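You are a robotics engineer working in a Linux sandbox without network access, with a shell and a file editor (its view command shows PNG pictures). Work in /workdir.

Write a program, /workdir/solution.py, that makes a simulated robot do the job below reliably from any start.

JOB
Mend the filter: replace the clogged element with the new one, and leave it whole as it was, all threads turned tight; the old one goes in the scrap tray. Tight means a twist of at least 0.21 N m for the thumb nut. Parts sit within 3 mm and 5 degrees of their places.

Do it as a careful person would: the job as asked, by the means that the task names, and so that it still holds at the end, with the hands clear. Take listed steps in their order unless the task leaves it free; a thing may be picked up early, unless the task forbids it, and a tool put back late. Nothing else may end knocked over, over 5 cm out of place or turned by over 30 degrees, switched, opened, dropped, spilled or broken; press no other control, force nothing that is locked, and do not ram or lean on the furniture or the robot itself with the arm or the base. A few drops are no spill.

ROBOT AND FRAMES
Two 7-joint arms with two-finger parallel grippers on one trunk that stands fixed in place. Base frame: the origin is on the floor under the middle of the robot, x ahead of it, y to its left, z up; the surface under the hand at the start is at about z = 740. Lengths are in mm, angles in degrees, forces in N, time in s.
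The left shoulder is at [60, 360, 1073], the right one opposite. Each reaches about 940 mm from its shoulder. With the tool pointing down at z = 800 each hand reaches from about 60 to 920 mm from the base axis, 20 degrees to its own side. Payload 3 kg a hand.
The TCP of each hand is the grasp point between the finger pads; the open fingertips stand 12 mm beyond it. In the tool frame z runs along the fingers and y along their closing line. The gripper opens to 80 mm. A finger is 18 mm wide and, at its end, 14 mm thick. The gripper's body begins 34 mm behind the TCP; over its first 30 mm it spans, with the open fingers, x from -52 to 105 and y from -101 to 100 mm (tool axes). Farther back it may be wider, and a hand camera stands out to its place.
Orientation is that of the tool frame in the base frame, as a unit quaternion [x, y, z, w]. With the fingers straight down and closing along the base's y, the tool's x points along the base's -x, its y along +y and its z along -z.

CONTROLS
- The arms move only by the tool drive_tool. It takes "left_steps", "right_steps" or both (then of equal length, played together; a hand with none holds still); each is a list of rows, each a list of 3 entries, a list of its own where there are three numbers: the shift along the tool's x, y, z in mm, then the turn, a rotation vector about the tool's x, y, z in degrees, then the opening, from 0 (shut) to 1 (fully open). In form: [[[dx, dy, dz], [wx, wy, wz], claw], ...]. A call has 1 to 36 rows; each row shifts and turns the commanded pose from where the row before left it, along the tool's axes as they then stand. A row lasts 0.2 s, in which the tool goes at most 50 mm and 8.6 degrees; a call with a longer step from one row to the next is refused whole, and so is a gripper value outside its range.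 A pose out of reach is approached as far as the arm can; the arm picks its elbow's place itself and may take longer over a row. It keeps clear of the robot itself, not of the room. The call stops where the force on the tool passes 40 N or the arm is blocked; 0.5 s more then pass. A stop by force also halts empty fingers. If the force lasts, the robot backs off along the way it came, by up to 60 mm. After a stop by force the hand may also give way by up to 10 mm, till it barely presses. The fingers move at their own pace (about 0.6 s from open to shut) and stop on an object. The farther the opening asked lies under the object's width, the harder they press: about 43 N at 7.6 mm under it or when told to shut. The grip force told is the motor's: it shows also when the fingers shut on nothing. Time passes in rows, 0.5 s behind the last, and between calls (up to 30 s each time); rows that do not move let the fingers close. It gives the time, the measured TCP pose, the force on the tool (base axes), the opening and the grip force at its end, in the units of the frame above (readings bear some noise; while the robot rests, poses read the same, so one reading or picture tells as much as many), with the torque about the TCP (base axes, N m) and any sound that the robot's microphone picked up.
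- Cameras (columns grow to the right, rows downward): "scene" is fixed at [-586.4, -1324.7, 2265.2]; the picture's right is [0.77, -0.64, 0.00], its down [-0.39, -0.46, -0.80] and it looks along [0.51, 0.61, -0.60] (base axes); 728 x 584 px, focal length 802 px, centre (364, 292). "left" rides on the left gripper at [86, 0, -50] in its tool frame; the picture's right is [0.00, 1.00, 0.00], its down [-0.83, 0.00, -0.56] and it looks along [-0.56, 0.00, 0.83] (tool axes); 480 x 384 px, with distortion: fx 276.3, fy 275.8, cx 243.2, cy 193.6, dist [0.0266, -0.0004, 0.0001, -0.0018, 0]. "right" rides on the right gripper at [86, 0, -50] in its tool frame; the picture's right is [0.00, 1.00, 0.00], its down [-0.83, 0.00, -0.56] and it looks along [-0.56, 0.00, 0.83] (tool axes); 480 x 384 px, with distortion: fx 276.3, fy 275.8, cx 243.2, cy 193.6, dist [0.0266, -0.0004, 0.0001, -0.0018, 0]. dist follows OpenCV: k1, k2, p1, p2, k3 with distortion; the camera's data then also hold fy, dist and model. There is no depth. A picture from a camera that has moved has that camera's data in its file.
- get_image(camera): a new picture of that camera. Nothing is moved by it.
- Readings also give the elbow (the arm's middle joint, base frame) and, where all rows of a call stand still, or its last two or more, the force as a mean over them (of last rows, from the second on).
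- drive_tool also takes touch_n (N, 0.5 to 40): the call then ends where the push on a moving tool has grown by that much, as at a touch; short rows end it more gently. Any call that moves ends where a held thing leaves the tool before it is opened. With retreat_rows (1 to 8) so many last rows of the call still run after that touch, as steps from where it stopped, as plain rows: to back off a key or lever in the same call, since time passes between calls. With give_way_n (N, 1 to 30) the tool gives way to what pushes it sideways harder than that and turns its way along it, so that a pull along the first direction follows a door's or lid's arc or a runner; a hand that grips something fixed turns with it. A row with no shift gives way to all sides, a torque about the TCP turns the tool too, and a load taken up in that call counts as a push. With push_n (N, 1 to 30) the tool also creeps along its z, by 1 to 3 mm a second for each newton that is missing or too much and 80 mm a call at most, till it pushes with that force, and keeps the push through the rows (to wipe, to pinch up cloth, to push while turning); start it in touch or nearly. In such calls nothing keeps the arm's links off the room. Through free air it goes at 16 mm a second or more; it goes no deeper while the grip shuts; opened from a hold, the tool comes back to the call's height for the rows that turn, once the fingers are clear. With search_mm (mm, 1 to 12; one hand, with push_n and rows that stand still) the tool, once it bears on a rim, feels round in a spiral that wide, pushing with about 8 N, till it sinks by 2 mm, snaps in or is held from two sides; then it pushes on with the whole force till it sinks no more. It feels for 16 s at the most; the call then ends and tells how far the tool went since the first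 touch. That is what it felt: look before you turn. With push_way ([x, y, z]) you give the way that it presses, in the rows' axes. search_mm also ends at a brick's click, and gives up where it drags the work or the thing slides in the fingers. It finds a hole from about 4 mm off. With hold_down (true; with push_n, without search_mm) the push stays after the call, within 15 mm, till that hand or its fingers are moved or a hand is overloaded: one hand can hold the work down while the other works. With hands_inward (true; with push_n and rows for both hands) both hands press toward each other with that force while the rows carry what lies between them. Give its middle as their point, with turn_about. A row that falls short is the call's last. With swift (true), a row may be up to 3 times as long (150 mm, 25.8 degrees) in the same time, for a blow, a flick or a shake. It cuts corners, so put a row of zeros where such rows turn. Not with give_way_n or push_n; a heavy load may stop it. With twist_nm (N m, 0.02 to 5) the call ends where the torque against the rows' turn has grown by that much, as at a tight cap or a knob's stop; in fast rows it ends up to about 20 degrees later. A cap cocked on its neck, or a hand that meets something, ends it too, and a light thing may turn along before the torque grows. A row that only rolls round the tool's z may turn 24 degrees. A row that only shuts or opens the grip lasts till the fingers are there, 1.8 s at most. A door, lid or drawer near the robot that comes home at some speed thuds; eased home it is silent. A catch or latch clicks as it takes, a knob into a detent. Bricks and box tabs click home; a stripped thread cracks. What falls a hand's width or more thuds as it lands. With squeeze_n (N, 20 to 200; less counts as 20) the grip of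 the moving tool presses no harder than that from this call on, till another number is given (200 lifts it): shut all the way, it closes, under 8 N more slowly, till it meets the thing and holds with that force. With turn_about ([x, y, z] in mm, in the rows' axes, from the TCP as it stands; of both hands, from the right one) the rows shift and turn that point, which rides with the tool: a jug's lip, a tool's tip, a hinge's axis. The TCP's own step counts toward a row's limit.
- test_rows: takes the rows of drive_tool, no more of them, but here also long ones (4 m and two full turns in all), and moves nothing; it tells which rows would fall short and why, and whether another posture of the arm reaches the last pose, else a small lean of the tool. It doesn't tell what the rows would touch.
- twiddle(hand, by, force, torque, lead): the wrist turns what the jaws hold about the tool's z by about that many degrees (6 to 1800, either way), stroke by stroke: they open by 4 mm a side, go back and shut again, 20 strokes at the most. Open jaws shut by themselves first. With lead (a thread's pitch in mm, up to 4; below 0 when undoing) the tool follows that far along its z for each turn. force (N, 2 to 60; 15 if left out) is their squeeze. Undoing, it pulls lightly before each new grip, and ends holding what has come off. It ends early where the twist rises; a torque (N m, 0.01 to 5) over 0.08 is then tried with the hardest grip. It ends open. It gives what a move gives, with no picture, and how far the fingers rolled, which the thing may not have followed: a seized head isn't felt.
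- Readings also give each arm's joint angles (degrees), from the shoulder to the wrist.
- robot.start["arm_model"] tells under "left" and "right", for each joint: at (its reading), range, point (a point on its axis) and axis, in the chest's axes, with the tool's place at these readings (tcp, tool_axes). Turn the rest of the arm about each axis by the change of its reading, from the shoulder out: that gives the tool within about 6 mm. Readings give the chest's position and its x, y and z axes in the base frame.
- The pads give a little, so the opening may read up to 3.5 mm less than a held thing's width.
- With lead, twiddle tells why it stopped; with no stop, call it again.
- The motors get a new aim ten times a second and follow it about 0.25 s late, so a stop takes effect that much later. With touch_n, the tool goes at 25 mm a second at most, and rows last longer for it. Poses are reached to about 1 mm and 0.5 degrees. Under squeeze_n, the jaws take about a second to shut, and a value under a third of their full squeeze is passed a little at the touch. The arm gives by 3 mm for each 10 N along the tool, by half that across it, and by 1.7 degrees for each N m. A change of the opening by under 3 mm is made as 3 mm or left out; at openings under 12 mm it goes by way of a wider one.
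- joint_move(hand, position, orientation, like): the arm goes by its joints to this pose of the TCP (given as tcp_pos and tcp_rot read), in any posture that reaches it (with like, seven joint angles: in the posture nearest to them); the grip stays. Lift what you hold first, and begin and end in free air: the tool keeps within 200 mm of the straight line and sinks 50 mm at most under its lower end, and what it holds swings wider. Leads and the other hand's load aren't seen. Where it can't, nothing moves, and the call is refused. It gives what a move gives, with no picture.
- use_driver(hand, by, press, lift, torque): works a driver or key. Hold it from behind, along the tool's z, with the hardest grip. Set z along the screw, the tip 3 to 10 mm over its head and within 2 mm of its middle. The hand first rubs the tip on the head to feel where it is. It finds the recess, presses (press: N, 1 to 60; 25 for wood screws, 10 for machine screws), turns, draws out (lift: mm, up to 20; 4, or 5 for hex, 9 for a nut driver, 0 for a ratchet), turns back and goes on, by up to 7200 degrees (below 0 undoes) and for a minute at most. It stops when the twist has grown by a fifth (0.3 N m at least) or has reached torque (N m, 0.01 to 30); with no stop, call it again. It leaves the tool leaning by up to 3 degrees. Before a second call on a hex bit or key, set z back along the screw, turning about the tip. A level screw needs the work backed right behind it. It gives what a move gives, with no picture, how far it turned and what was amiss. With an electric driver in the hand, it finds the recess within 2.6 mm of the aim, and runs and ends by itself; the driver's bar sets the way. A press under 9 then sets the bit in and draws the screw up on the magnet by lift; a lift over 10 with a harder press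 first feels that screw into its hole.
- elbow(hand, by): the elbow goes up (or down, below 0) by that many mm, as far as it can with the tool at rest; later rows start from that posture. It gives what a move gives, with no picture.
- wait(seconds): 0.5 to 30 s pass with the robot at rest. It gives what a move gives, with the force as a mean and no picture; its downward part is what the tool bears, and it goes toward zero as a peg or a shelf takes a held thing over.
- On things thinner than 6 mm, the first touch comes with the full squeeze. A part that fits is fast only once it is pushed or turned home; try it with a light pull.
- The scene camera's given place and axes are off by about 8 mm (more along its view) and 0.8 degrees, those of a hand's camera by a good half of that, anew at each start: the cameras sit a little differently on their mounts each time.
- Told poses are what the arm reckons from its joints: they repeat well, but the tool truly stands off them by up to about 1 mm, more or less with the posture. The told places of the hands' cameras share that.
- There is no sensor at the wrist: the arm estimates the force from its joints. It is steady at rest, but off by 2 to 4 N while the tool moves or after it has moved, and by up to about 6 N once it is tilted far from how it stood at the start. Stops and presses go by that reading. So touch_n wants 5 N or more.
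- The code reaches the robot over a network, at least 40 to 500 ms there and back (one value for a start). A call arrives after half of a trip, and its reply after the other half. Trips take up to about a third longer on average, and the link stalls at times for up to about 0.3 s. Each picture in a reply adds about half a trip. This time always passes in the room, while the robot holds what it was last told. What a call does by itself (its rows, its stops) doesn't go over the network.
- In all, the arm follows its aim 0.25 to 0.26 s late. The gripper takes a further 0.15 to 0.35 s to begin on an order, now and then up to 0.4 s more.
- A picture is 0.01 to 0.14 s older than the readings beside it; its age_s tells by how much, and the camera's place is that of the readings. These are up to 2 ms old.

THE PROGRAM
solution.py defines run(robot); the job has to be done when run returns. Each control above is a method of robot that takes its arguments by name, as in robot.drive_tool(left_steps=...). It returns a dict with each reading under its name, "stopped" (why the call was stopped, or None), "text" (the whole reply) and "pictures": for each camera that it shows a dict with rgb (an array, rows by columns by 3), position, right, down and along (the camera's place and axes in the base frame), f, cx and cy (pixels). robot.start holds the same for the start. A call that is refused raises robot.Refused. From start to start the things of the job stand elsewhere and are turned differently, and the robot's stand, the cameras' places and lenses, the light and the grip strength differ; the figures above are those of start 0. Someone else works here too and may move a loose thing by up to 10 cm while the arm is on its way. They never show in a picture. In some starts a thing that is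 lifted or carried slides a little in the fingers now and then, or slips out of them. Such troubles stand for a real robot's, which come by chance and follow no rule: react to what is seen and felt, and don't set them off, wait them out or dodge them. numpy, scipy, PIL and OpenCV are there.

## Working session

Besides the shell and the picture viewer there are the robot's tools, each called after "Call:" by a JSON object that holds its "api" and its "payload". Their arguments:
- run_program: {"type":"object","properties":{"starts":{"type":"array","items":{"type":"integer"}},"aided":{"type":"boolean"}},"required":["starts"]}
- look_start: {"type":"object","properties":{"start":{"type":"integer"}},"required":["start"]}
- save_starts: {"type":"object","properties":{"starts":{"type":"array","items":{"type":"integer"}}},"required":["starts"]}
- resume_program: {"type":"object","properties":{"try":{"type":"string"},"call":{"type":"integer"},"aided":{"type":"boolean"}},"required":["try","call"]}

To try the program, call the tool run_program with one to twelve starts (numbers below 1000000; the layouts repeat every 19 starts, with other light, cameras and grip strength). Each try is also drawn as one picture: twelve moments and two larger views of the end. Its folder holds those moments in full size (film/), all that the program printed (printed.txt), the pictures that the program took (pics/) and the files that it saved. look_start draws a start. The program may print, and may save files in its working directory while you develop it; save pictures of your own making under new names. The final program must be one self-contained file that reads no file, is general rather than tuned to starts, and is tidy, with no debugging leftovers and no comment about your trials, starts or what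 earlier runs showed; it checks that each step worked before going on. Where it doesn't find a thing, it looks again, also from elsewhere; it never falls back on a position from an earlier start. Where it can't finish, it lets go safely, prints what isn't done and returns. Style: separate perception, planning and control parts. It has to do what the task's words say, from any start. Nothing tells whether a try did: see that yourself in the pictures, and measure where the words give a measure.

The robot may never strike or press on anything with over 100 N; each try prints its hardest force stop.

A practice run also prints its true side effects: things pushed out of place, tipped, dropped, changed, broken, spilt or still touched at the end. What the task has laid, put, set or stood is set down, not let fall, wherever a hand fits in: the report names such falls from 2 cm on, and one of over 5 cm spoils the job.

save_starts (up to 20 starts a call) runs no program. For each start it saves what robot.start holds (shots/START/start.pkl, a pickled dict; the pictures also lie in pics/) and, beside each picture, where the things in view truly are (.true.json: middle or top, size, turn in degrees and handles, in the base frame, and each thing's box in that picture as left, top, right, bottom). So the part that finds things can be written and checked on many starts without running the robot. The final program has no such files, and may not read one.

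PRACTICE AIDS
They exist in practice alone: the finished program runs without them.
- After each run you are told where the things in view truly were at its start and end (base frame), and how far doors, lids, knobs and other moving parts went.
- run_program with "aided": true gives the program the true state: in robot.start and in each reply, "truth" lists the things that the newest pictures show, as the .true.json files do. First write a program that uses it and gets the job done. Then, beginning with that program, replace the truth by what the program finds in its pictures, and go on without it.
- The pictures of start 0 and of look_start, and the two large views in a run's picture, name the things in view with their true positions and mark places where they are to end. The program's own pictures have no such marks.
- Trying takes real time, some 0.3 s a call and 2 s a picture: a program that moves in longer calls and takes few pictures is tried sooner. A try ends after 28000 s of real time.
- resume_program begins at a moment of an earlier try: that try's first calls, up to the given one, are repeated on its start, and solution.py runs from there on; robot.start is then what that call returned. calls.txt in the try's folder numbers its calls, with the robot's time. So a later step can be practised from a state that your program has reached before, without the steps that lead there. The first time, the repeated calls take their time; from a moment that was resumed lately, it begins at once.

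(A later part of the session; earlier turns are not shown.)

```bash
cd /workdir && cat src/a_base.py src/c_plan.py
```

```text
"""Replace the clogged element of a vacuum filter with one arm and its hand camera.

Lengths are in mm, angles in degrees, places in the base frame. The parts of this file:
things (shapes), perception (outline fits), planning (reach and clearance), control (moves)
and the job itself.
"""
from dataclasses import dataclass, field
from itertools import product, takewhile

import cv2
import numpy as np
from scipy.optimize import least_squares
from scipy.spatial.transform import Rotation

UP = np.array([0.0, 0.0, 1.0])


def turn(axis, degrees):
    c, s = np.cos(np.radians(degrees)), np.sin(np.radians(degrees))
    return np.array({"y": [[c, 0, s], [0, 1, 0], [-s, 0, c]], "z": [[c, -s, 0], [s, c, 0], [0, 0, 1]]}[axis])


def unit(v):
    return v / np.maximum(np.linalg.norm(v, axis=-1, keepdims=True), 1e-9)


def gap_xy(a, b):
    return float(np.hypot(a[0] - b[0], a[1] - b[1]))


@dataclass
class Pose:
    """The frame of a thing (origin in the middle of its foot, z along its axis) or of the tool."""
    at: np.ndarray
    axes: np.ndarray = field(default_factory=lambda: np.eye(3))
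    score: float = 0.0

    def __matmul__(self, other):
        return Pose(self.place(other.at), self.axes @ other.axes, other.score)

    def inverse(self):
        return Pose(-self.axes.T @ self.at, self.axes.T)

    def shifted(self, by):
        return Pose(self.at + by, self.axes, self.score)

    def place(self, points):
        return np.asarray(points, float) @ self.axes.T + self.at

    @property
    def lean(self):
        return float(np.degrees(np.arccos(np.clip(self.axes[2, 2], -1, 1))))

    @property
    def heading(self):
        return float(np.degrees(np.arctan2(self.axes[1, 2], self.axes[0, 2])))


# ----------------------------------------------------------------------------- things

@dataclass
class Piece:
    """A convex prism of one tint, or (hollow) the mouths of a bore."""
    ring: np.ndarray
    low: float
    high: float
    tint: str
    hollow: bool = False


def circle(radius, count=32):
    angles = np.arange(count) * 2 * np.pi / count
    return radius * np.c_[np.cos(angles), np.sin(angles)]


def rectangle(width, depth, count=12):
    corners = np.array([[1, -1], [1, 1], [-1, 1], [-1, -1], [1, -1]]) * [width / 2, depth / 2]
    share = (np.arange(count)[:, None] + 0.5) / count
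    return np.vstack([a + (b - a) * share for a, b in zip(corners, corners[1:])])


@dataclass(eq=False)
class Thing:
    name: str
    pieces: list
    side_look: list = None      # the pieces that show when it lies, if they are others
    rests: tuple = ((0, 0),)    # how it can rest on a top: lean of its axis, height of its origin
    yaws: range = range(0, 360, 12)
    seat: float = 0.0           # height of its foot over the bench in the whole filter
    grip: float = 0.0           # height of the TCP over its foot
    width: float = 0.0          # what the jaws close on
    tilts: tuple = (0, 20, 35, -20)     # tilts of the hand to take it with; the first serves at the rod
    rod_tilts: tuple = (-40, 40)        # from which tilt to which the hand may put it on the rod
    rights: int = 20            # the lean from which it rights itself
    play: float = 0.3           # how far it can stand off the rod's axis

    @property
    def height(self):
        return max(piece.high for piece in self.pieces)

    @property
    def radius(self):
        return max(np.linalg.norm(piece.ring, axis=1).max() for piece in self.pieces)

    def look(self, lean):
        return self.side_look if self.side_look and 50 < lean < 130 else self.pieces

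    def middle(self, pose):
        return pose.place(UP * self.height / 2)

    def reversed(self, pose):
        """The pose of the thing in the same place, but end for end."""
        return pose @ Pose(UP * self.height, turn("y", 180), pose.score)


def element(name, side_look=None):
    return Thing(name, [Piece(circle(26.8), 0, 70, "dark"), Piece(circle(11.5, 16), 0, 70, "light", True)],
                 side_look, rests=((0, 0), (90, 27)), yaws=range(0, 180, 12), seat=47, grip=55, width=53,
                 tilts=(45, 55, 20, 0, -20), rod_tilts=(41, 60), play=8)


NUT_HOLE = Piece(circle(3, 16), 0, 16, "blue", True)
KNOB = Piece(circle(14.8), 103, 120, "dark")
NUT = Thing("thumb nut", [Piece(circle(14.4), 0, 16, "blue"), NUT_HOLE],
            rests=((0, 0), (90, 13)), seat=160, grip=15, width=30, rod_tilts=(-25, 25), rights=45)
COVER = Thing("cover", [KNOB, Piece(circle(39), 0, 98, "clear"), Piece(circle(3.3, 16), 103, 120, "light", True)],
              [KNOB, Piece(circle(39), 7, 99, "clear"), Piece(circle(40.5), 0, 7, "dark")],
              rests=((0, 0), (91, 40.5)), seat=40, grip=117, width=30)
RETAINER = Thing("retainer", [Piece(circle(22.4), 0, 5, "orange"), Piece(circle(10, 16), 10, 21, "orange"),
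                              Piece(circle(3.3, 16), 0, 21, "orange", True)],
                 rests=((0, 0), (126, 21), (180, 21)), seat=117, grip=22, width=21, rights=60)
OLD = element("clogged element")
NEW = element("new element", [Piece(circle(27), 0, 5, "dark"), Piece(circle(27), 65, 70, "dark"),
                              Piece(circle(25.5), 5, 65, "light")])
PARTS = (NUT, COVER, RETAINER, OLD, NEW)
TRAY = Thing("scrap tray", [Piece(rectangle(140, 110), 0, 35, "red")], yaws=range(0, 180, 10))
LEAFLET = Thing("leaflet", [Piece(rectangle(297, 420, 16), 0, 1, "cream")], rests=((-63, 132),),
                yaws=range(-48, 49, 6))
FILTER_BASE = Thing("filter base", [Piece(rectangle(17, 138), 14, 31, "brass"), Piece(rectangle(144, 26), 0, 6, "dark"),
                                    Piece(rectangle(100, 100), 0, 6, "dark"), Piece(circle(43), 0, 40, "dark"),
                                    Piece(circle(36), 40, 47, "dark")], yaws=range(0, 180, 2))
ROD_TIP = 170.0
ROD = Thing("rod", [Piece(circle(3, 4), 47, ROD_TIP, "light"), Piece(circle(11, 8), 47, 56, "dark")])
TRAY_FLOOR = 4.0


# --------------------------------------------------------------------------- planning

TOOL_DOWN = np.diag([-1.0, 1.0, -1.0])
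ROLL_RANGE = (-185, 95)     # hand's yaw against its bearing from the shoulder, within the last joint's range
HAND_BOXES = np.array([[[-24, -102, -64], [24, 102, -34]], [[-33, -104, -155], [33, 104, -64]],
                       [[-53, -19, -100], [0, 19, -42]], [[0, -18, -100], [106, 18, -43]],
                       [[0, -18, -90], [116, 18, -55]], [[-50, -50, -290], [50, 50, -100]]], float)
FULL_OPENING = 80.0
FOREARM_BULGE = 70.0
CLEAR_OF_TRUNK = 280.0
PARKING = np.array([40.0, 220.0, 0.0])      # from the rod to the middle of the area where parts are put aside
CAMERA = np.array([86.0, 0.0, -50.0])


@dataclass
class Aim:
    """A place for the TCP. The hand leans by tilt toward the bearing yaw, its camera uppermost."""
    at: np.ndarray
    yaw: float
    tilt: float = 0.0

    @property
    def pose(self):
        return Pose(self.at, turn("z", self.yaw) @ TOOL_DOWN @ turn("y", self.tilt))

    def shifted(self, by):
        return Aim(self.at + by, self.yaw, self.tilt)

    def at_least(self, height):
        return self.shifted(UP * max(0, height - self.at[2]))

    def resembles(self, other):
        return np.linalg.norm(self.at - other.at) < 8 and abs(self.yaw - other.yaw) + 2 * abs(self.tilt - other.tilt) < 25

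    def steps_to(self, other, length, angle):
        swing = np.hypot(other.yaw - self.yaw, other.tilt - self.tilt)
        count = int(np.ceil(max(np.linalg.norm(other.at - self.at) / length, swing / angle, 1)))
        return [Aim(self.at + (other.at - self.at) * s, self.yaw + (other.yaw - self.yaw) * s,
                    self.tilt + (other.tilt - self.tilt) * s) for s in np.arange(1, count + 1) / count]


def steps_through(aims, length, angle):
    return [step for a, b in zip(aims, aims[1:]) for step in a.steps_to(b, length, angle)]


class Chain:
    """The arm's joints: tells whether it can follow a path with room left in every joint."""

    def __init__(self, model, chest):
        self.rest, self.limits = np.array(model["at"]), np.array(model["range"])
        self.points, self.axes = chest.place(model["point"]), unit(np.array(model["axis"]) @ chest.axes.T)
        self.tool = chest @ Pose(np.array(model["tcp"]), np.array(model["tool_axes"]).T)

    def bearing(self, at):
        return float(np.degrees(np.arctan2(at[1] - self.points[0, 1], at[0] - self.points[0, 0])))

    def stretch(self, aim):
        """How far the wrist is from the shoulder at an aim, as a share of the arm's length."""
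        shoulder, wrist = aim.pose.inverse().place(self.points[0]), self.tool.inverse().place(self.points[4])
        length = np.linalg.norm(self.points[[0, 4]] - self.points[3], axis=1).sum()
        return np.hypot(np.hypot(*shoulder[:2]) - np.hypot(*wrist[:2]), shoulder[2] - wrist[2]) / length

    def forward(self, joints):
        spins = Rotation.from_rotvec(self.axes * np.radians(joints - self.rest)[:, None]).as_matrix()
        link, points, axes = Pose(np.zeros(3)), [], []
        for point, axis, spin in zip(self.points, self.axes, spins):
            points.append(link.place(point))
            axes.append(link.axes @ axis)
            link = link @ Pose(point - spin @ point, spin)
        return link @ self.tool, np.array(points), np.array(axes)

    def room(self, joints):
        return np.minimum(joints - self.limits[:, 0], self.limits[:, 1] - joints)

    def follow(self, joints, aims):
        """Points in the forearm along some aims, or None where the arm would run into a limit."""
        least, places = np.minimum(self.room(joints) - 3, 10), []
        for aim in aims:
            goal = aim.pose
            for _ in range(8):
                tool, points, axes = self.forward(joints)
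                miss = np.r_[(goal.at - tool.at) / 300, Rotation.from_matrix(goal.axes @ tool.axes.T).as_rotvec()]
                if np.linalg.norm(miss) < 0.004:
                    break
                rates = np.vstack([np.cross(axes, tool.at - points).T / 300, axes.T])
                joints = joints + np.degrees(rates.T @ np.linalg.solve(rates @ rates.T + 1e-3 * np.eye(6), miss))
            if np.linalg.norm(miss) >= 0.004 or (self.room(joints) < least).any():
                return None
            middle = points[4] + (points[3] - points[4]) * np.array([0, 0.2, 0.4, 0.7])[:, None]
            places += [middle, middle[:3] - FOREARM_BULGE * axes[5]]
        return np.vstack(places)


def surface(thing, pose):
    """Points on the surface of a thing."""
    points = []
    for piece in thing.pieces:
        if not piece.hollow:
            heights = np.linspace(piece.low, piece.high, int((piece.high - piece.low) / 10) + 2)
            shares = [] if thing is TRAY else np.arange(0, 1, 14 / np.abs(piece.ring).max())
            layers = [(1, z) for z in heights] + [(s, z) for s in shares for z in (piece.low, piece.high)]
            points += [np.c_[piece.ring * share, np.full(len(piece.ring), z)] for share, z in layers]
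    return pose.place(np.vstack(points))


def finger_boxes(opening):
    half = opening / 2
    boxes = np.array([[[-9, half, -10], [9, half + 15, 12]], [[-11, half, -34], [11, half + 27, -10]]])
    return np.vstack([boxes, boxes * [1, -1, 1]])


def box_distance(points, boxes):
    beyond = np.abs(points[:, None] - boxes.mean(axis=1)) - np.abs(boxes[:, 1] - boxes[:, 0]) / 2
    distances = np.linalg.norm(np.maximum(beyond, 0), axis=-1) + np.minimum(beyond.max(axis=-1), 0)
    return float(distances.min(initial=99))


def lowest_corner(tool, boxes):
    return float(tool.at[2] + (boxes * tool.axes[2]).min(axis=1).sum(axis=1).min())


def lowest_edge(thing, pose):
    up = pose.axes[2]
    return pose.at[2] + min((piece.ring @ up[:2]).min() + min(piece.low * up[2], piece.high * up[2])
                            for piece in thing.pieces)


def distance_to(thing, pose, points):
    """From the nearest of some points to the cylinder around a thing."""
    own = pose.inverse().place(points)
    beside = np.hypot(own[:, 0], own[:, 1]) - thing.radius
    beyond = np.abs(own[:, 2] - thing.height / 2) - thing.height / 2
    return float(np.maximum(beside, beyond).min(initial=99))


def gaps(tool, opening, cloud, load=None):
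    """The distances from obstacle points to the hand's body, to its fingers and to what it holds."""
    local = tool.inverse().place(cloud)
    local = local[(np.abs(local - [0, 0, -90]) < [170, 150, 240]).all(axis=1)]
    to_load = distance_to(*load, local) if load else 99
    return box_distance(local, HAND_BOXES), box_distance(local, finger_boxes(opening)), to_load


def clearance(tool, opening, cloud):
    """The room around a slowly moving hand, less a margin that is smaller at the fingers."""
    to_body, to_fingers, _ = gaps(tool, opening, cloud)
    return min(to_body - 6, 3 * (to_fingers - 1))


@dataclass
class Scene:
    """Where the filter's rod meets the bench, and where each thing was last seen."""
    rod: np.ndarray = None
    places: dict = field(default_factory=dict)
    bare: np.ndarray = None     # spots of the bench that are clear of all else

    @property
    def bench(self):
        return self.rod[2]

    def around_rod(self, thing):
        pose = self.places[thing]
        return gap_xy(pose.at, self.rod) < 10 and pose.lean < 15 and pose.at[2] < self.bench + ROD_TIP + 3

    @property
    def stacked(self):
        """The parts on the rod, the uppermost first."""
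        return [thing for thing in PARTS if thing in self.places and self.around_rod(thing)]

    @property
    def loose(self):
        return [thing for thing in PARTS if thing in self.places and not self.around_rod(thing)]

    def over_tray(self, thing, pose, margin=0):
        middle = self.places[TRAY].inverse().place(thing.middle(pose))
        return bool((np.abs(middle[:2]) < TRAY.pieces[0].ring.max(axis=0) - margin).all())

    def in_tray(self, thing):
        pose = self.places[thing]
        return self.over_tray(thing, pose, 12) and thing.middle(pose)[2] < self.bench + 45

    def possible(self, thing, pose):
        """Whether a thing could be there: not inside another one, and not behind the leaflet."""
        middle = thing.middle(pose)
        if middle[2] < self.bench + 40 and gap_xy(middle, self.rod) < 38 + min(thing.radius, thing.height / 2):
            return False
        if LEAFLET in self.places and thing is not LEAFLET:
            on_sheet = self.places[LEAFLET].inverse().place(middle)
            if on_sheet[2] < 5 and abs(on_sheet[1]) < LEAFLET.pieces[0].ring[:, 1].max():
                return False
        twin = self.places.get({OLD: NEW, NEW: OLD}.get(thing))
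        return twin is None or np.linalg.norm(thing.middle(twin) - middle) > 35

    def without(self, things):
        return Scene(self.rod, {thing: pose for thing, pose in self.places.items() if thing not in things}, self.bare)

    def cloud(self, *without):
        """Points on everything that is known to be in the way."""
        return np.vstack([surface(thing, pose) for thing, pose in self.places.items() if thing not in without]
< truncated lines 346-407 >
...l, used):
        """Aims that show a point, best first: near a roll, unhidden, and away from the yaws used."""
        cloud = self.scene.cloud()
        screens = cloud[cloud[:, 2] > target[2] + 15] - target
        aims = [aim_to_see(target, CAMERA + far * np.array([-0.47, 0, 0.88]), yaw, 0)
                for far in (distance, distance + 80) for yaw in self.yaws(target)]
        aims = [aim for aim in aims if aim.at[0] > CLEAR_OF_TRUNK and self.room(aim, FULL_OPENING, cloud) > 10]
        costs = []
        for aim in aims:
            sight = aim.pose.place(CAMERA) - target
            free = np.linalg.norm(np.cross(screens, unit(sight)), axis=1).min(initial=99)
            sameness = sum(max(80 - abs((aim.yaw - other + 180) % 360 - 180), 0) for other in used)
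            costs.append(np.linalg.norm(sight) + 4 * max(45 - free, 0) + 3 * sameness
                         + 0.5 * abs(aim.yaw - self.chain.bearing(target) - roll))
        return cheapest(aims, costs)

    def crossings(self, start, goal):
        """Ways between two aims: straight, with the hand upright between them, and drawn in."""
        yield [start, goal]
        if abs(start.tilt) + abs(goal.tilt) > 10:
            yield [start, Aim(start.at, start.yaw), Aim(goal.at, goal.yaw), goal]
        inward = [aim.shifted(unit((self.chain.points[0] - aim.at) * [1, 1, 0]) * 130) for aim in (start, goal)]
        yield [start, *inward, goal]

    def route(self, start, joints, goal, opening, load=None, then=None):
        """The lowest clear way to a goal (and on down to then) that the arm can follow, or None."""
        if self.chain.stretch(goal) > 0.99:
            return None
        cloud = self.scene.cloud()
        lowest = min(start.at[2], goal.at[2])
        levels = np.arange(lowest, max(start.at[2], goal.at[2], lowest + 300) + 1, 25)
        for margin, crossing in product((20, 11), self.crossings(start, goal)):
            for level in levels:
                across = [aim.at_least(level) for aim in crossing]
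                if all(self.over_bench(aim, opening, load) > 15 and min(gaps(aim.pose, opening, cloud, load)) > margin
                       for aim in steps_through(across, 12, 6)):
                    way = [start, *across, goal]
                    forearm = self.chain.follow(joints, steps_through(way + ([then] if then else []), 60, 15))
                    if forearm is not None and self.forearm_clear(forearm, cloud):
                        return way[1:]
                    break
        return None

    def forearm_clear(self, forearm, cloud):
        if self.scene.rod is None:
            return True
        lowest = forearm[:, 2].min()
        distances = np.linalg.norm(forearm[:, None] - cloud[cloud[:, 2] > lowest - 80], axis=-1)
        return lowest > self.scene.bench + 80 and distances.min(initial=99) > 80

    def grasps(self, thing, pose, on_rod=False):
        """The grasps of a thing, the handiest first."""
        if pose.lean > 6 and not on_rod:
            return self.grasps_across(thing, pose) + self.grasps_anyhow(thing, pose)
        point = pose.place(UP * thing.grip)
        return [Grasp(pose, [tips_above(Aim(point, yaw, tilt), point[2] - 12) for yaw in self.yaws(point)], thing.width)
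                for tilt in (thing.tilts[:1] if on_rod else thing.tilts)]

    def grasps_across(self, thing, pose):
        """A thing that lies is taken across its axis, so that tilting the hand stands it up."""
        grasps = []
        for seen in (pose, thing.reversed(pose)) if thing in (OLD, NEW) and pose.lean > 60 else [pose]:
            grip, width = grip_of(thing, seen)
            point, skin = seen.place(UP * grip), surface(thing, seen)
            for way in [None] if seen.lean > 174 else [seen.heading, seen.heading + 180]:
                for tilt in range(-35, 66, 5):
                    aims = [tips_above(palm_clear(Aim(point, yaw, tilt), skin), self.scene.bench + 2)
                            for yaw in self.yaws(point, way)]
                    grasps += [Grasp(seen, aims, width)] if aims else []
        return sorted(grasps, key=lambda grasp: abs(grasp.aims[0].tilt) if thing is OLD else grasp.awkwardness)

    def grasps_anyhow(self, thing, pose):
        """A small thing that lies in a tight place can be taken from any side, to be put down in the open."""
        point, width = thing.middle(pose), 2 * thing.radius
        return [Grasp(pose, [tips_above(Aim(point, yaw, tilt), lowest_edge(thing, pose) + lift)
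                             for yaw in self.yaws(point)], width, width - 4)
                for lift, tilt in product((2, 9), (0, 20, 35, 50, -20)) if thing in (NUT, RETAINER)]

    def obstacles(self, at_rod, *known):
        """At the rod, the grips of the parts are known to fit the rod and the other parts on it."""
        return self.scene.cloud(*known, *([ROD, *self.scene.stacked] if at_rod else []))

    def approach(self, thing, start, joints):
        """The handiest grasp that can be reached: itself, its aim, the opening and the way there."""
        scene, pose = self.scene, self.scene.places[thing]
        on_rod = scene.around_rod(thing)
        cloud = self.obstacles(on_rod, thing if pose.lean < 6 or on_rod else None)
        hover = max(70, scene.bench + ROD_TIP + 30 - pose.at[2] - thing.grip) if on_rod else 70
        for grasp in self.grasps(thing, pose, on_rod):
            aims = [aim for aim in grasp.aims if not any(aim.resembles(other) for other in self.failed)]
            for opening in (min(grasp.width + 30, FULL_OPENING), grasp.width + 12):
                for aim in self.ranked(aims, opening, cloud, start.yaw):
                    way = self.route(start, joints, aim.shifted(UP * hover), opening, then=aim)
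                    if way:
                        return grasp, aim, opening, way
        return None

    def in_the_way(self, thing, start, joints):
        """The fewest other parts that have to be moved before the hand gets at a thing."""
        scene = self.scene
        loose, stacked = ([other for other in parts if other is not thing] for parts in (scene.loose, scene.stacked))
        loose.sort(key=lambda other: gap_xy(scene.places[other].at, scene.places[thing].at))
        tops = [stacked[:count + 1] for count in range(len(stacked))]
        for others in [[other] for other in loose] + [loose] + tops + [loose + stacked]:
            freed = Planner(self.chain, scene.without(others))
            if others and (freed.approach(thing, start, joints) or freed.shove(thing, start, joints)):
                return others
        return []

    def shove(self, thing, start, joints):
        """How the shut fingers can push a thing to a freer place: their way there, their aim and the push."""
        pose, cloud = self.scene.places[thing], self.scene.cloud(thing)
        skin = surface(thing, pose)
        everything = np.vstack([cloud, skin])
        highest = skin[:, 2].max() - 9 if pose.lean > 30 else pose.at[2] + min(25, thing.height - 5)
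        for push in self.pushes(thing, pose, cloud):
            for level in np.linspace(self.scene.bench + 2, highest, 4):
                aims = [aim_behind(skin, thing.middle(pose), unit(push), level, yaw, tilt)
                        for yaw in self.yaws(pose.at) for tilt in (0, 20, 40, -20)]
                for aim in self.ranked(aims, 0, everything, start.yaw)[:6]:
                    if all(clearance(step.pose, 0, cloud) > -3 and self.chain.stretch(step) < 0.985
                           for step in aim.steps_to(aim.shifted(push), 12, 1)):
                        way = self.route(start, joints, aim.shifted(UP * 70), 0, then=aim)
                        if way:
                            return way, aim, push
        return None

    def pushes(self, thing, pose, cloud):
        """Unhindered shifts of a thing that keep it on the bench, in different directions.

        First come those after which it can be taken, then those that bring it nearer to open bench."""
        def free(shift):
            return distance_to(thing, pose.shifted(shift), cloud)

        to_bare = (self.scene.bare - thing.middle(pose)) * [1, 1, 0]
        to_open = (self.scene.rod + PARKING - thing.middle(pose)) * [1, 1, 0]
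        shifts, least = [], min(free(0), 0) - 3
        for way in np.c_[circle(1, 24), np.zeros(24)]:
            unhindered = takewhile(lambda shift: free(shift) > least, way * np.arange(10, 140, 10)[:, None])
            shifts += [shift for shift in list(unhindered)[3::3]
                       if min(way) > -0.01 or np.linalg.norm(to_bare - shift, axis=1).min(initial=99) < 15]
        roomy = cheapest(shifts, [0.6 * np.linalg.norm(shift) - min(free(shift), 70) for shift in shifts])
        gains = [np.linalg.norm(to_open) - np.linalg.norm(to_open - shift) for shift in shifts]
        onward = cheapest(shifts, [-gain if gain > 25 else np.inf for gain in gains])
        given = []
        for rank, shift in enumerate(roomy + onward):
            if all(unit(shift) @ unit(other) < 0.99 for other in given) and (
                    rank >= len(roomy) or np.isfinite(self.grasp_cost(thing, pose.shifted(shift), cloud))):
                given.append(shift)
                yield shift

    def deliveries(self, thing, held, foot, tilt, rolls=ROLL_RANGE):
        return [aim_to_stand(thing, held, foot, yaw, tilt) for yaw in self.yaws(foot, rolls=rolls)]

    def parking(self, thing, roomy):
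        """Bare spots left of the filter and their costs: low where near it and far from other things."""
        scene = self.scene
        spots = scene.bare[(np.abs(scene.bare - scene.rod - PARKING) < [101, 221, 1]).all(axis=1)]
        reach = np.linalg.norm(spots[:, :2] - self.chain.points[0, :2], axis=1)
        costs = np.linalg.norm(spots - scene.rod, axis=1) + np.maximum(400 - reach, 0) + 2 * np.maximum(reach - 680, 0)
        for other, pose in scene.places.items():
            free = np.linalg.norm(spots[:, None, :2] - surface(other, pose)[:, :2], axis=-1).min(axis=1) - thing.radius
            wanted = max(55, 90 * (other is LEAFLET or thing is NEW), 260 * (other is self.blocked),
                         130 * (roomy or {thing, other} == {COVER, NEW}))
            costs += np.where(free < 25, np.inf, 3 * np.maximum(wanted - free, 0))
        return [(spots[i], costs[i] / 5) for i in cheapest(range(len(spots)), costs)]

    def set_downs(self, thing, held, opening, yaw):
        """Aims and spots to set a held thing down: upright, else leaning so little that it rights itself.

        Failing that, it is laid on its side so that the next grasp can stand it up."""
        near, roomy = self.parking(thing, False), self.parking(thing, True)
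        cloud, tilt = self.scene.cloud(), upright_tilt(held)
        for lean in [*range(0, thing.rights + 1, 5), *range(thing.rests[1][0], 185, 5)]:
            spots = roomy if lean else near
            for some in (spots[:12:3], spots[12:60:8], spots[60:180:15]):
                choices = [(aim, spot, cost + self.cost(aim, opening, cloud, yaw)) for spot, cost in some
                           for aim in self.deliveries(thing, held, spot, tilt - np.copysign(lean, tilt))]
                choices = cheapest(choices, [cost for *_, cost in choices])
                if lean > thing.rights:
                    choices = cheapest(choices, [cost + self.regrasp_cost(thing, aim.pose @ held, cloud)
                                                 for aim, _, cost in choices])
                yield from ((aim, spot) for aim, spot, _ in choices[:12])

    def regrasp_cost(self, thing, pose, cloud):
        """The cost of taking a thing up again that is let go at a pose and comes to lie on its side."""
        lean, height = thing.rests[1]
        middle, axes = thing.middle(pose), turn("z", pose.heading) @ turn("y", lean)
        if np.linalg.norm(cloud[:, :2] - middle[:2], axis=1).min() < np.hypot(thing.height / 2, thing.radius) + 15:
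            return np.inf
        foot = middle - axes[:, 2] * thing.height / 2
        return self.grasp_cost(thing, Pose(np.array([foot[0], foot[1], self.scene.bench + height]), axes), cloud)

    def grasp_cost(self, thing, pose, cloud):
        """The cost of the handiest grasp that would fit a thing at a pose."""
        grasps = (self.grasps_across if pose.lean > 6 else self.grasps)(thing, pose)
        cloud = np.vstack([cloud, surface(thing, pose)]) if pose.lean > 6 else cloud
        costs = (self.cost(aim, grasp.width + 12, cloud, aim.yaw) + 3 * grasp.awkwardness
                 for grasp in grasps for aim in grasp.aims)
        return next(filter(np.isfinite, costs), np.inf)


def cheapest(choices, costs):
    return [choices[i] for i in np.argsort(costs) if np.isfinite(costs[i])]


def grip_of(thing, pose):
    """Where along its axis a thing is taken, and its width there."""
    if pose.lean > 30 and thing in (NUT, RETAINER):
        body = thing.pieces[0]
        return (body.low + body.high) / 2, 2 * thing.radius
    if pose.lean > 30 and thing is COVER:
        return thing.height - 6, thing.width
    return thing.grip, thing.width


def tips_above(aim, floor):
    return aim.shifted(UP * max(0, floor - lowest_corner(aim.pose, finger_boxes(0))))


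def palm_clear(aim, skin):
    """An aim drawn back along the tool, by 8 mm at most, till the hand's body is clear of some points."""
    room = box_distance(aim.pose.inverse().place(skin), HAND_BOXES)
    return aim.shifted(-aim.pose.axes[:, 2] * np.clip(7 - room, 0, 8))


def upright_tilt(held):
    """The tilt of the hand at which a held thing is upright."""
    return float(np.degrees(np.arctan2(held.axes[0, 2], -held.axes[2, 2])))


def centred(held):
    """A pose in the tool's frame as the shut jaws leave it: its axis midway between them."""
    return Pose(held.at * [1, 0, 1], turn("y", 180 - upright_tilt(held)), held.score)


def aim_to_stand(thing, held, foot, yaw, tilt):
    """The aim at which a held thing's middle is over a point, and its lowest edge on that level."""
    pose = Aim(np.zeros(3), yaw, tilt).pose @ held
    return Aim(foot - [*thing.middle(pose)[:2], lowest_edge(thing, pose)], yaw, tilt)


def aim_behind(skin, middle, way, level, yaw, tilt):
    """The aim at which the shut fingers, their tips on a level, are about to push some points along a way."""
    aim, fingers = Aim(np.zeros(3), yaw, tilt), finger_boxes(0)[::2]
    front = (fingers * (way @ aim.pose.axes)).max(axis=1).sum(axis=1).max()
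    back = ((skin[skin[:, 2] > level - 2] - middle) @ way).min()
    spot = middle + way * (back - front - 3)
    return aim.shifted([spot[0], spot[1], level - lowest_corner(aim.pose, fingers)])


def aim_to_see(target, in_tool, yaw, tilt):
    """The aim at which a point lies at a given place in the tool's frame."""
    return Aim(target - Aim(np.zeros(3), yaw, tilt).pose.place(in_tool), yaw, tilt)
```

```bash
cd /workdir && sed -n 195,265p src/c_plan.py; cat src/d_ctl.py
```

```text
        return Scene(self.rod, {thing: pose for thing, pose in self.places.items() if thing not in things}, self.bare)

    def cloud(self, *without):
        """Points on everything that is known to be in the way."""
        return np.vstack([surface(thing, pose) for thing, pose in self.places.items() if thing not in without]
                         + [np.zeros((0, 3))])


@dataclass
class Grasp:
    """Ways to take a thing at a pose that differ only in the hand's yaw."""
    pose: Pose
    aims: list
    width: float
    slack: float = 5.0      # how far the shut jaws may be from that width

    @property
    def awkwardness(self):
        """How far the hand's tilt, with the thing upright, is from the middle of its range."""
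        return abs(upright_tilt(self.aims[0].pose.inverse() @ self.pose) - 10)


class Planner:
    """Chooses poses of the hand and routes to them."""

    def __init__(self, chain, scene):
        self.chain, self.scene = chain, scene
        self.failed = []        # aims at which taking a thing hasn't worked
        self.blocked = None     # the thing for which room is being made

    def yaws(self, at, only=None, rolls=ROLL_RANGE):
        low, high = self.chain.bearing(at) + np.array(rolls)
        if only is None:
            return np.arange(low, high + 1, 14)
        return [yaw for yaw in only + 360 * np.arange(-2, 3) if low - 8 <= yaw <= high + 8]

    def over_bench(self, aim, opening, load=None):
        """The height over the bench of the hand, less a margin, or of what it holds."""
        if self.scene.rod is None:
            return np.inf
        tool = aim.pose
        heights = [lowest_corner(tool, HAND_BOXES) - 5, lowest_corner(tool, finger_boxes(opening)) - 1]
        if load:
            heights.append(lowest_edge(load[0], tool @ load[1]))
        return min(heights) - self.scene.bench

    def room(self, aim, opening, cloud):
        """The least clearance of the hand on its way straight down to an aim."""
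        if self.over_bench(aim, opening) < 0:
            return -99
        tool = aim.pose
        room = clearance(tool, opening, cloud)
        rises = (15, 40, 90) if room > -3 else ()
        return min([room] + [clearance(tool.shifted(UP * rise), opening, cloud) for rise in rises])

    def cost(self, aim, opening, cloud, yaw):
        """Low for an aim that is roomy, well within reach and near the present yaw."""
        stretch = self.chain.stretch(aim)
        room = self.room(aim, opening, cloud) if stretch < 0.985 else -99
        roll = aim.yaw - self.chain.bearing(aim.at)
        cost = 0.1 * abs(aim.yaw - yaw) + 0.05 * abs(roll - np.mean(ROLL_RANGE)) + 400 * max(stretch - 0.92, 0)
        return cost - 2 * min(room, 12) if room > -3 else np.inf

    def ranked(self, aims, opening, cloud, yaw):
        return cheapest(aims, [self.cost(aim, opening, cloud, yaw) for aim in aims])

    def viewpoints(self, target, distance, roll, used):
        """Aims that show a point, best first: near a roll, unhidden, and away from the yaws used."""
        cloud = self.scene.cloud()
        screens = cloud[cloud[:, 2] > target[2] + 15] - target
        aims = [aim_to_see(target, CAMERA + far * np.array([-0.47, 0, 0.88]), yaw, 0)
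# ---------------------------------------------------------------------------- control

class Setback(Exception):
    """A step didn't work; a new look and another try may help."""


class OutOfReach(Setback):
    """The hand ended short of its aim, without meeting anything."""


class Blocked(Exception):
    """A part can't be taken before others are moved; its arguments: the part and those others."""


class Stuck(Exception):
    """The job can't be finished."""


class Arm:
    """Moves one hand and keeps its latest readings."""

    def __init__(self, robot, side):
        self.robot, self.side, self.reply = robot, side, robot.start
        chest = Pose(np.array(robot.start["chest position"]), np.array(robot.start["chest axes"]).T)
        self.chain = Chain(robot.start["arm_model"][side], chest)
        self.told = self.pose
        self.jaws = FULL_OPENING
        self.gripped = None

    def reading(self, name):
        return np.array(self.reply[f"{self.side}_{name}"], float)

    @property
    def pose(self):
        return Pose(self.reading("tcp_pos"), Rotation.from_quat(self.reading("tcp_rot")).as_matrix())

    @property
    def joints(self):
        return self.reading("joint angles")

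    @property
    def opening(self):
        return float(self.reading("opening"))

    @property
    def aim(self):
        axes = self.told.axes
        yaw = np.degrees(np.arctan2(-axes[0, 1], axes[1, 1]))
        yaw += 360 * round((self.joints[6] + self.chain.bearing(self.told.at) - yaw) / 360)
        return Aim(self.told.at, float(yaw), float(np.degrees(np.arctan2(axes[2, 0], -axes[2, 2]))))

    def call(self, control, **arguments):
        """Run a control; tell why it stopped, if it did."""
        try:
            self.reply = getattr(self.robot, control)(**arguments)
        except self.robot.Refused as refusal:
            raise Setback(f"{control} was refused: {refusal}") from refusal
        return self.reply["stopped"] or ""

    def drive(self, poses, **options):
        """Drive through poses, one a row. Tells why it stopped; raises where a held thing is gone."""
        for first in range(0, len(poses), 36):
            rows = []
            for pose in poses[first:first + 36]:
                step, self.told = self.told.inverse() @ pose, pose
                rows.append([step.at.tolist(), np.degrees(Rotation.from_matrix(step.axes).as_rotvec()).tolist(),
                             self.jaws / FULL_OPENING])
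            try:
                stop = self.call("drive_tool", **{f"{self.side}_steps": rows}, **options)
            except Setback:
                self.told = self.pose
                raise
            if not stop and "push_n" not in options and np.linalg.norm(self.pose.at - self.told.at) > 10:
                stop = "fell short"
            self.trust_readings(1.0 if stop or "push_n" in options else 0.25)
            if self.gripped and ("left the tool" in stop or self.opening < self.gripped - 7):
                self.gripped = None
                raise Setback("it slipped out of the fingers")
            if stop:
                return stop
        return ""

    def trust_readings(self, share):
        """Draw the pose that the arm is believed to be told toward the one that it reads."""
        off = self.told.inverse() @ self.pose
        spin = Rotation.from_rotvec(Rotation.from_matrix(off.axes).as_rotvec() * share).as_matrix()
        self.told = self.told @ Pose(off.at * share, spin)

    def travel(self, way, step=40.0):
        """Go through free air by way of some aims, with a pause at each corner."""
        poses, here = [], self.aim
        for aim in way:
            if np.linalg.norm(aim.at - here.at) + abs(aim.yaw - here.yaw) + abs(aim.tilt - here.tilt) > 0.3:
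                poses += poses[-1:] + [between.pose for between in here.steps_to(aim, step, 8)]
                here = aim
        stop = self.drive(poses)
        if stop:
            raise (OutOfReach if stop == "fell short" else Setback)(f"the hand didn't get through: {stop}")

    def feel(self, aim, force=7.0):
        """Go slowly toward an aim; tell whether the hand met something."""
        return bool(self.drive([step.pose for step in self.aim.steps_to(aim, 5, 2)], touch_n=force))

    def rise(self, by, step=25.0):
        self.travel([self.aim.shifted(UP * by)], step)

    def open(self, width=FULL_OPENING):
        self.jaws, self.gripped = min(width, FULL_OPENING), None
        self.drive([self.told] * 2)

    def close(self, width, slack=5.0):
        """Shut the jaws; raise unless they stop at the expected width."""
        self.jaws, self.gripped = 0.0, None
        self.drive([self.told] * 2)
        if abs(self.opening - width) > slack:
            raise Setback(f"the jaws closed to {self.opening:.0f} mm, not {width:.0f}")
        self.gripped = self.opening

    def down_in_tool(self):
        return (-self.told.axes[2]).tolist()

    def feel_for_hole(self):
        self.drive([self.told] * 3, push_n=8, search_mm=5, push_way=self.down_in_tool())

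    def roll(self, by, step, **options):
        """Turn the upright hand clockwise as seen from above; tell whether the twist stopped it."""
        aim = self.aim
        rolled = aim.steps_to(Aim(aim.at, aim.yaw - by, aim.tilt), 1, step)
        return "torque" in self.drive([between.pose for between in rolled], **options)

    def twiddle(self, **arguments):
        """Turn a nut stroke by stroke; tell why it stopped."""
        stop = self.call("twiddle", hand=self.side, **arguments)
        self.trust_readings(1.0)
        holds = self.reading("grasp_force") > 5 and self.opening > 10
        self.jaws, self.gripped = (0.0, self.opening) if holds else (self.opening, None)
        return stop

    @property
    def contorted(self):
        return abs(self.joints[2]) > 35 or abs(self.joints[4]) > 70

    def straighten(self):
        """Bring the elbow back into the upright plane through the hand; needs free air around it."""
        aim, joints = self.aim, self.joints
        bearing = self.chain.bearing(aim.at)
        self.call("joint_move", hand=self.side, position=aim.at.tolist(),
                  orientation=Rotation.from_matrix(aim.pose.axes).as_quat().tolist(),
                  like=[-bearing, 0.0, 0.0, joints[3], 0.0, joints[5], aim.yaw - bearing])
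        self.trust_readings(1.0)

    def picture(self):
        return self.robot.get_image(camera=self.side)["pictures"][self.side]
```

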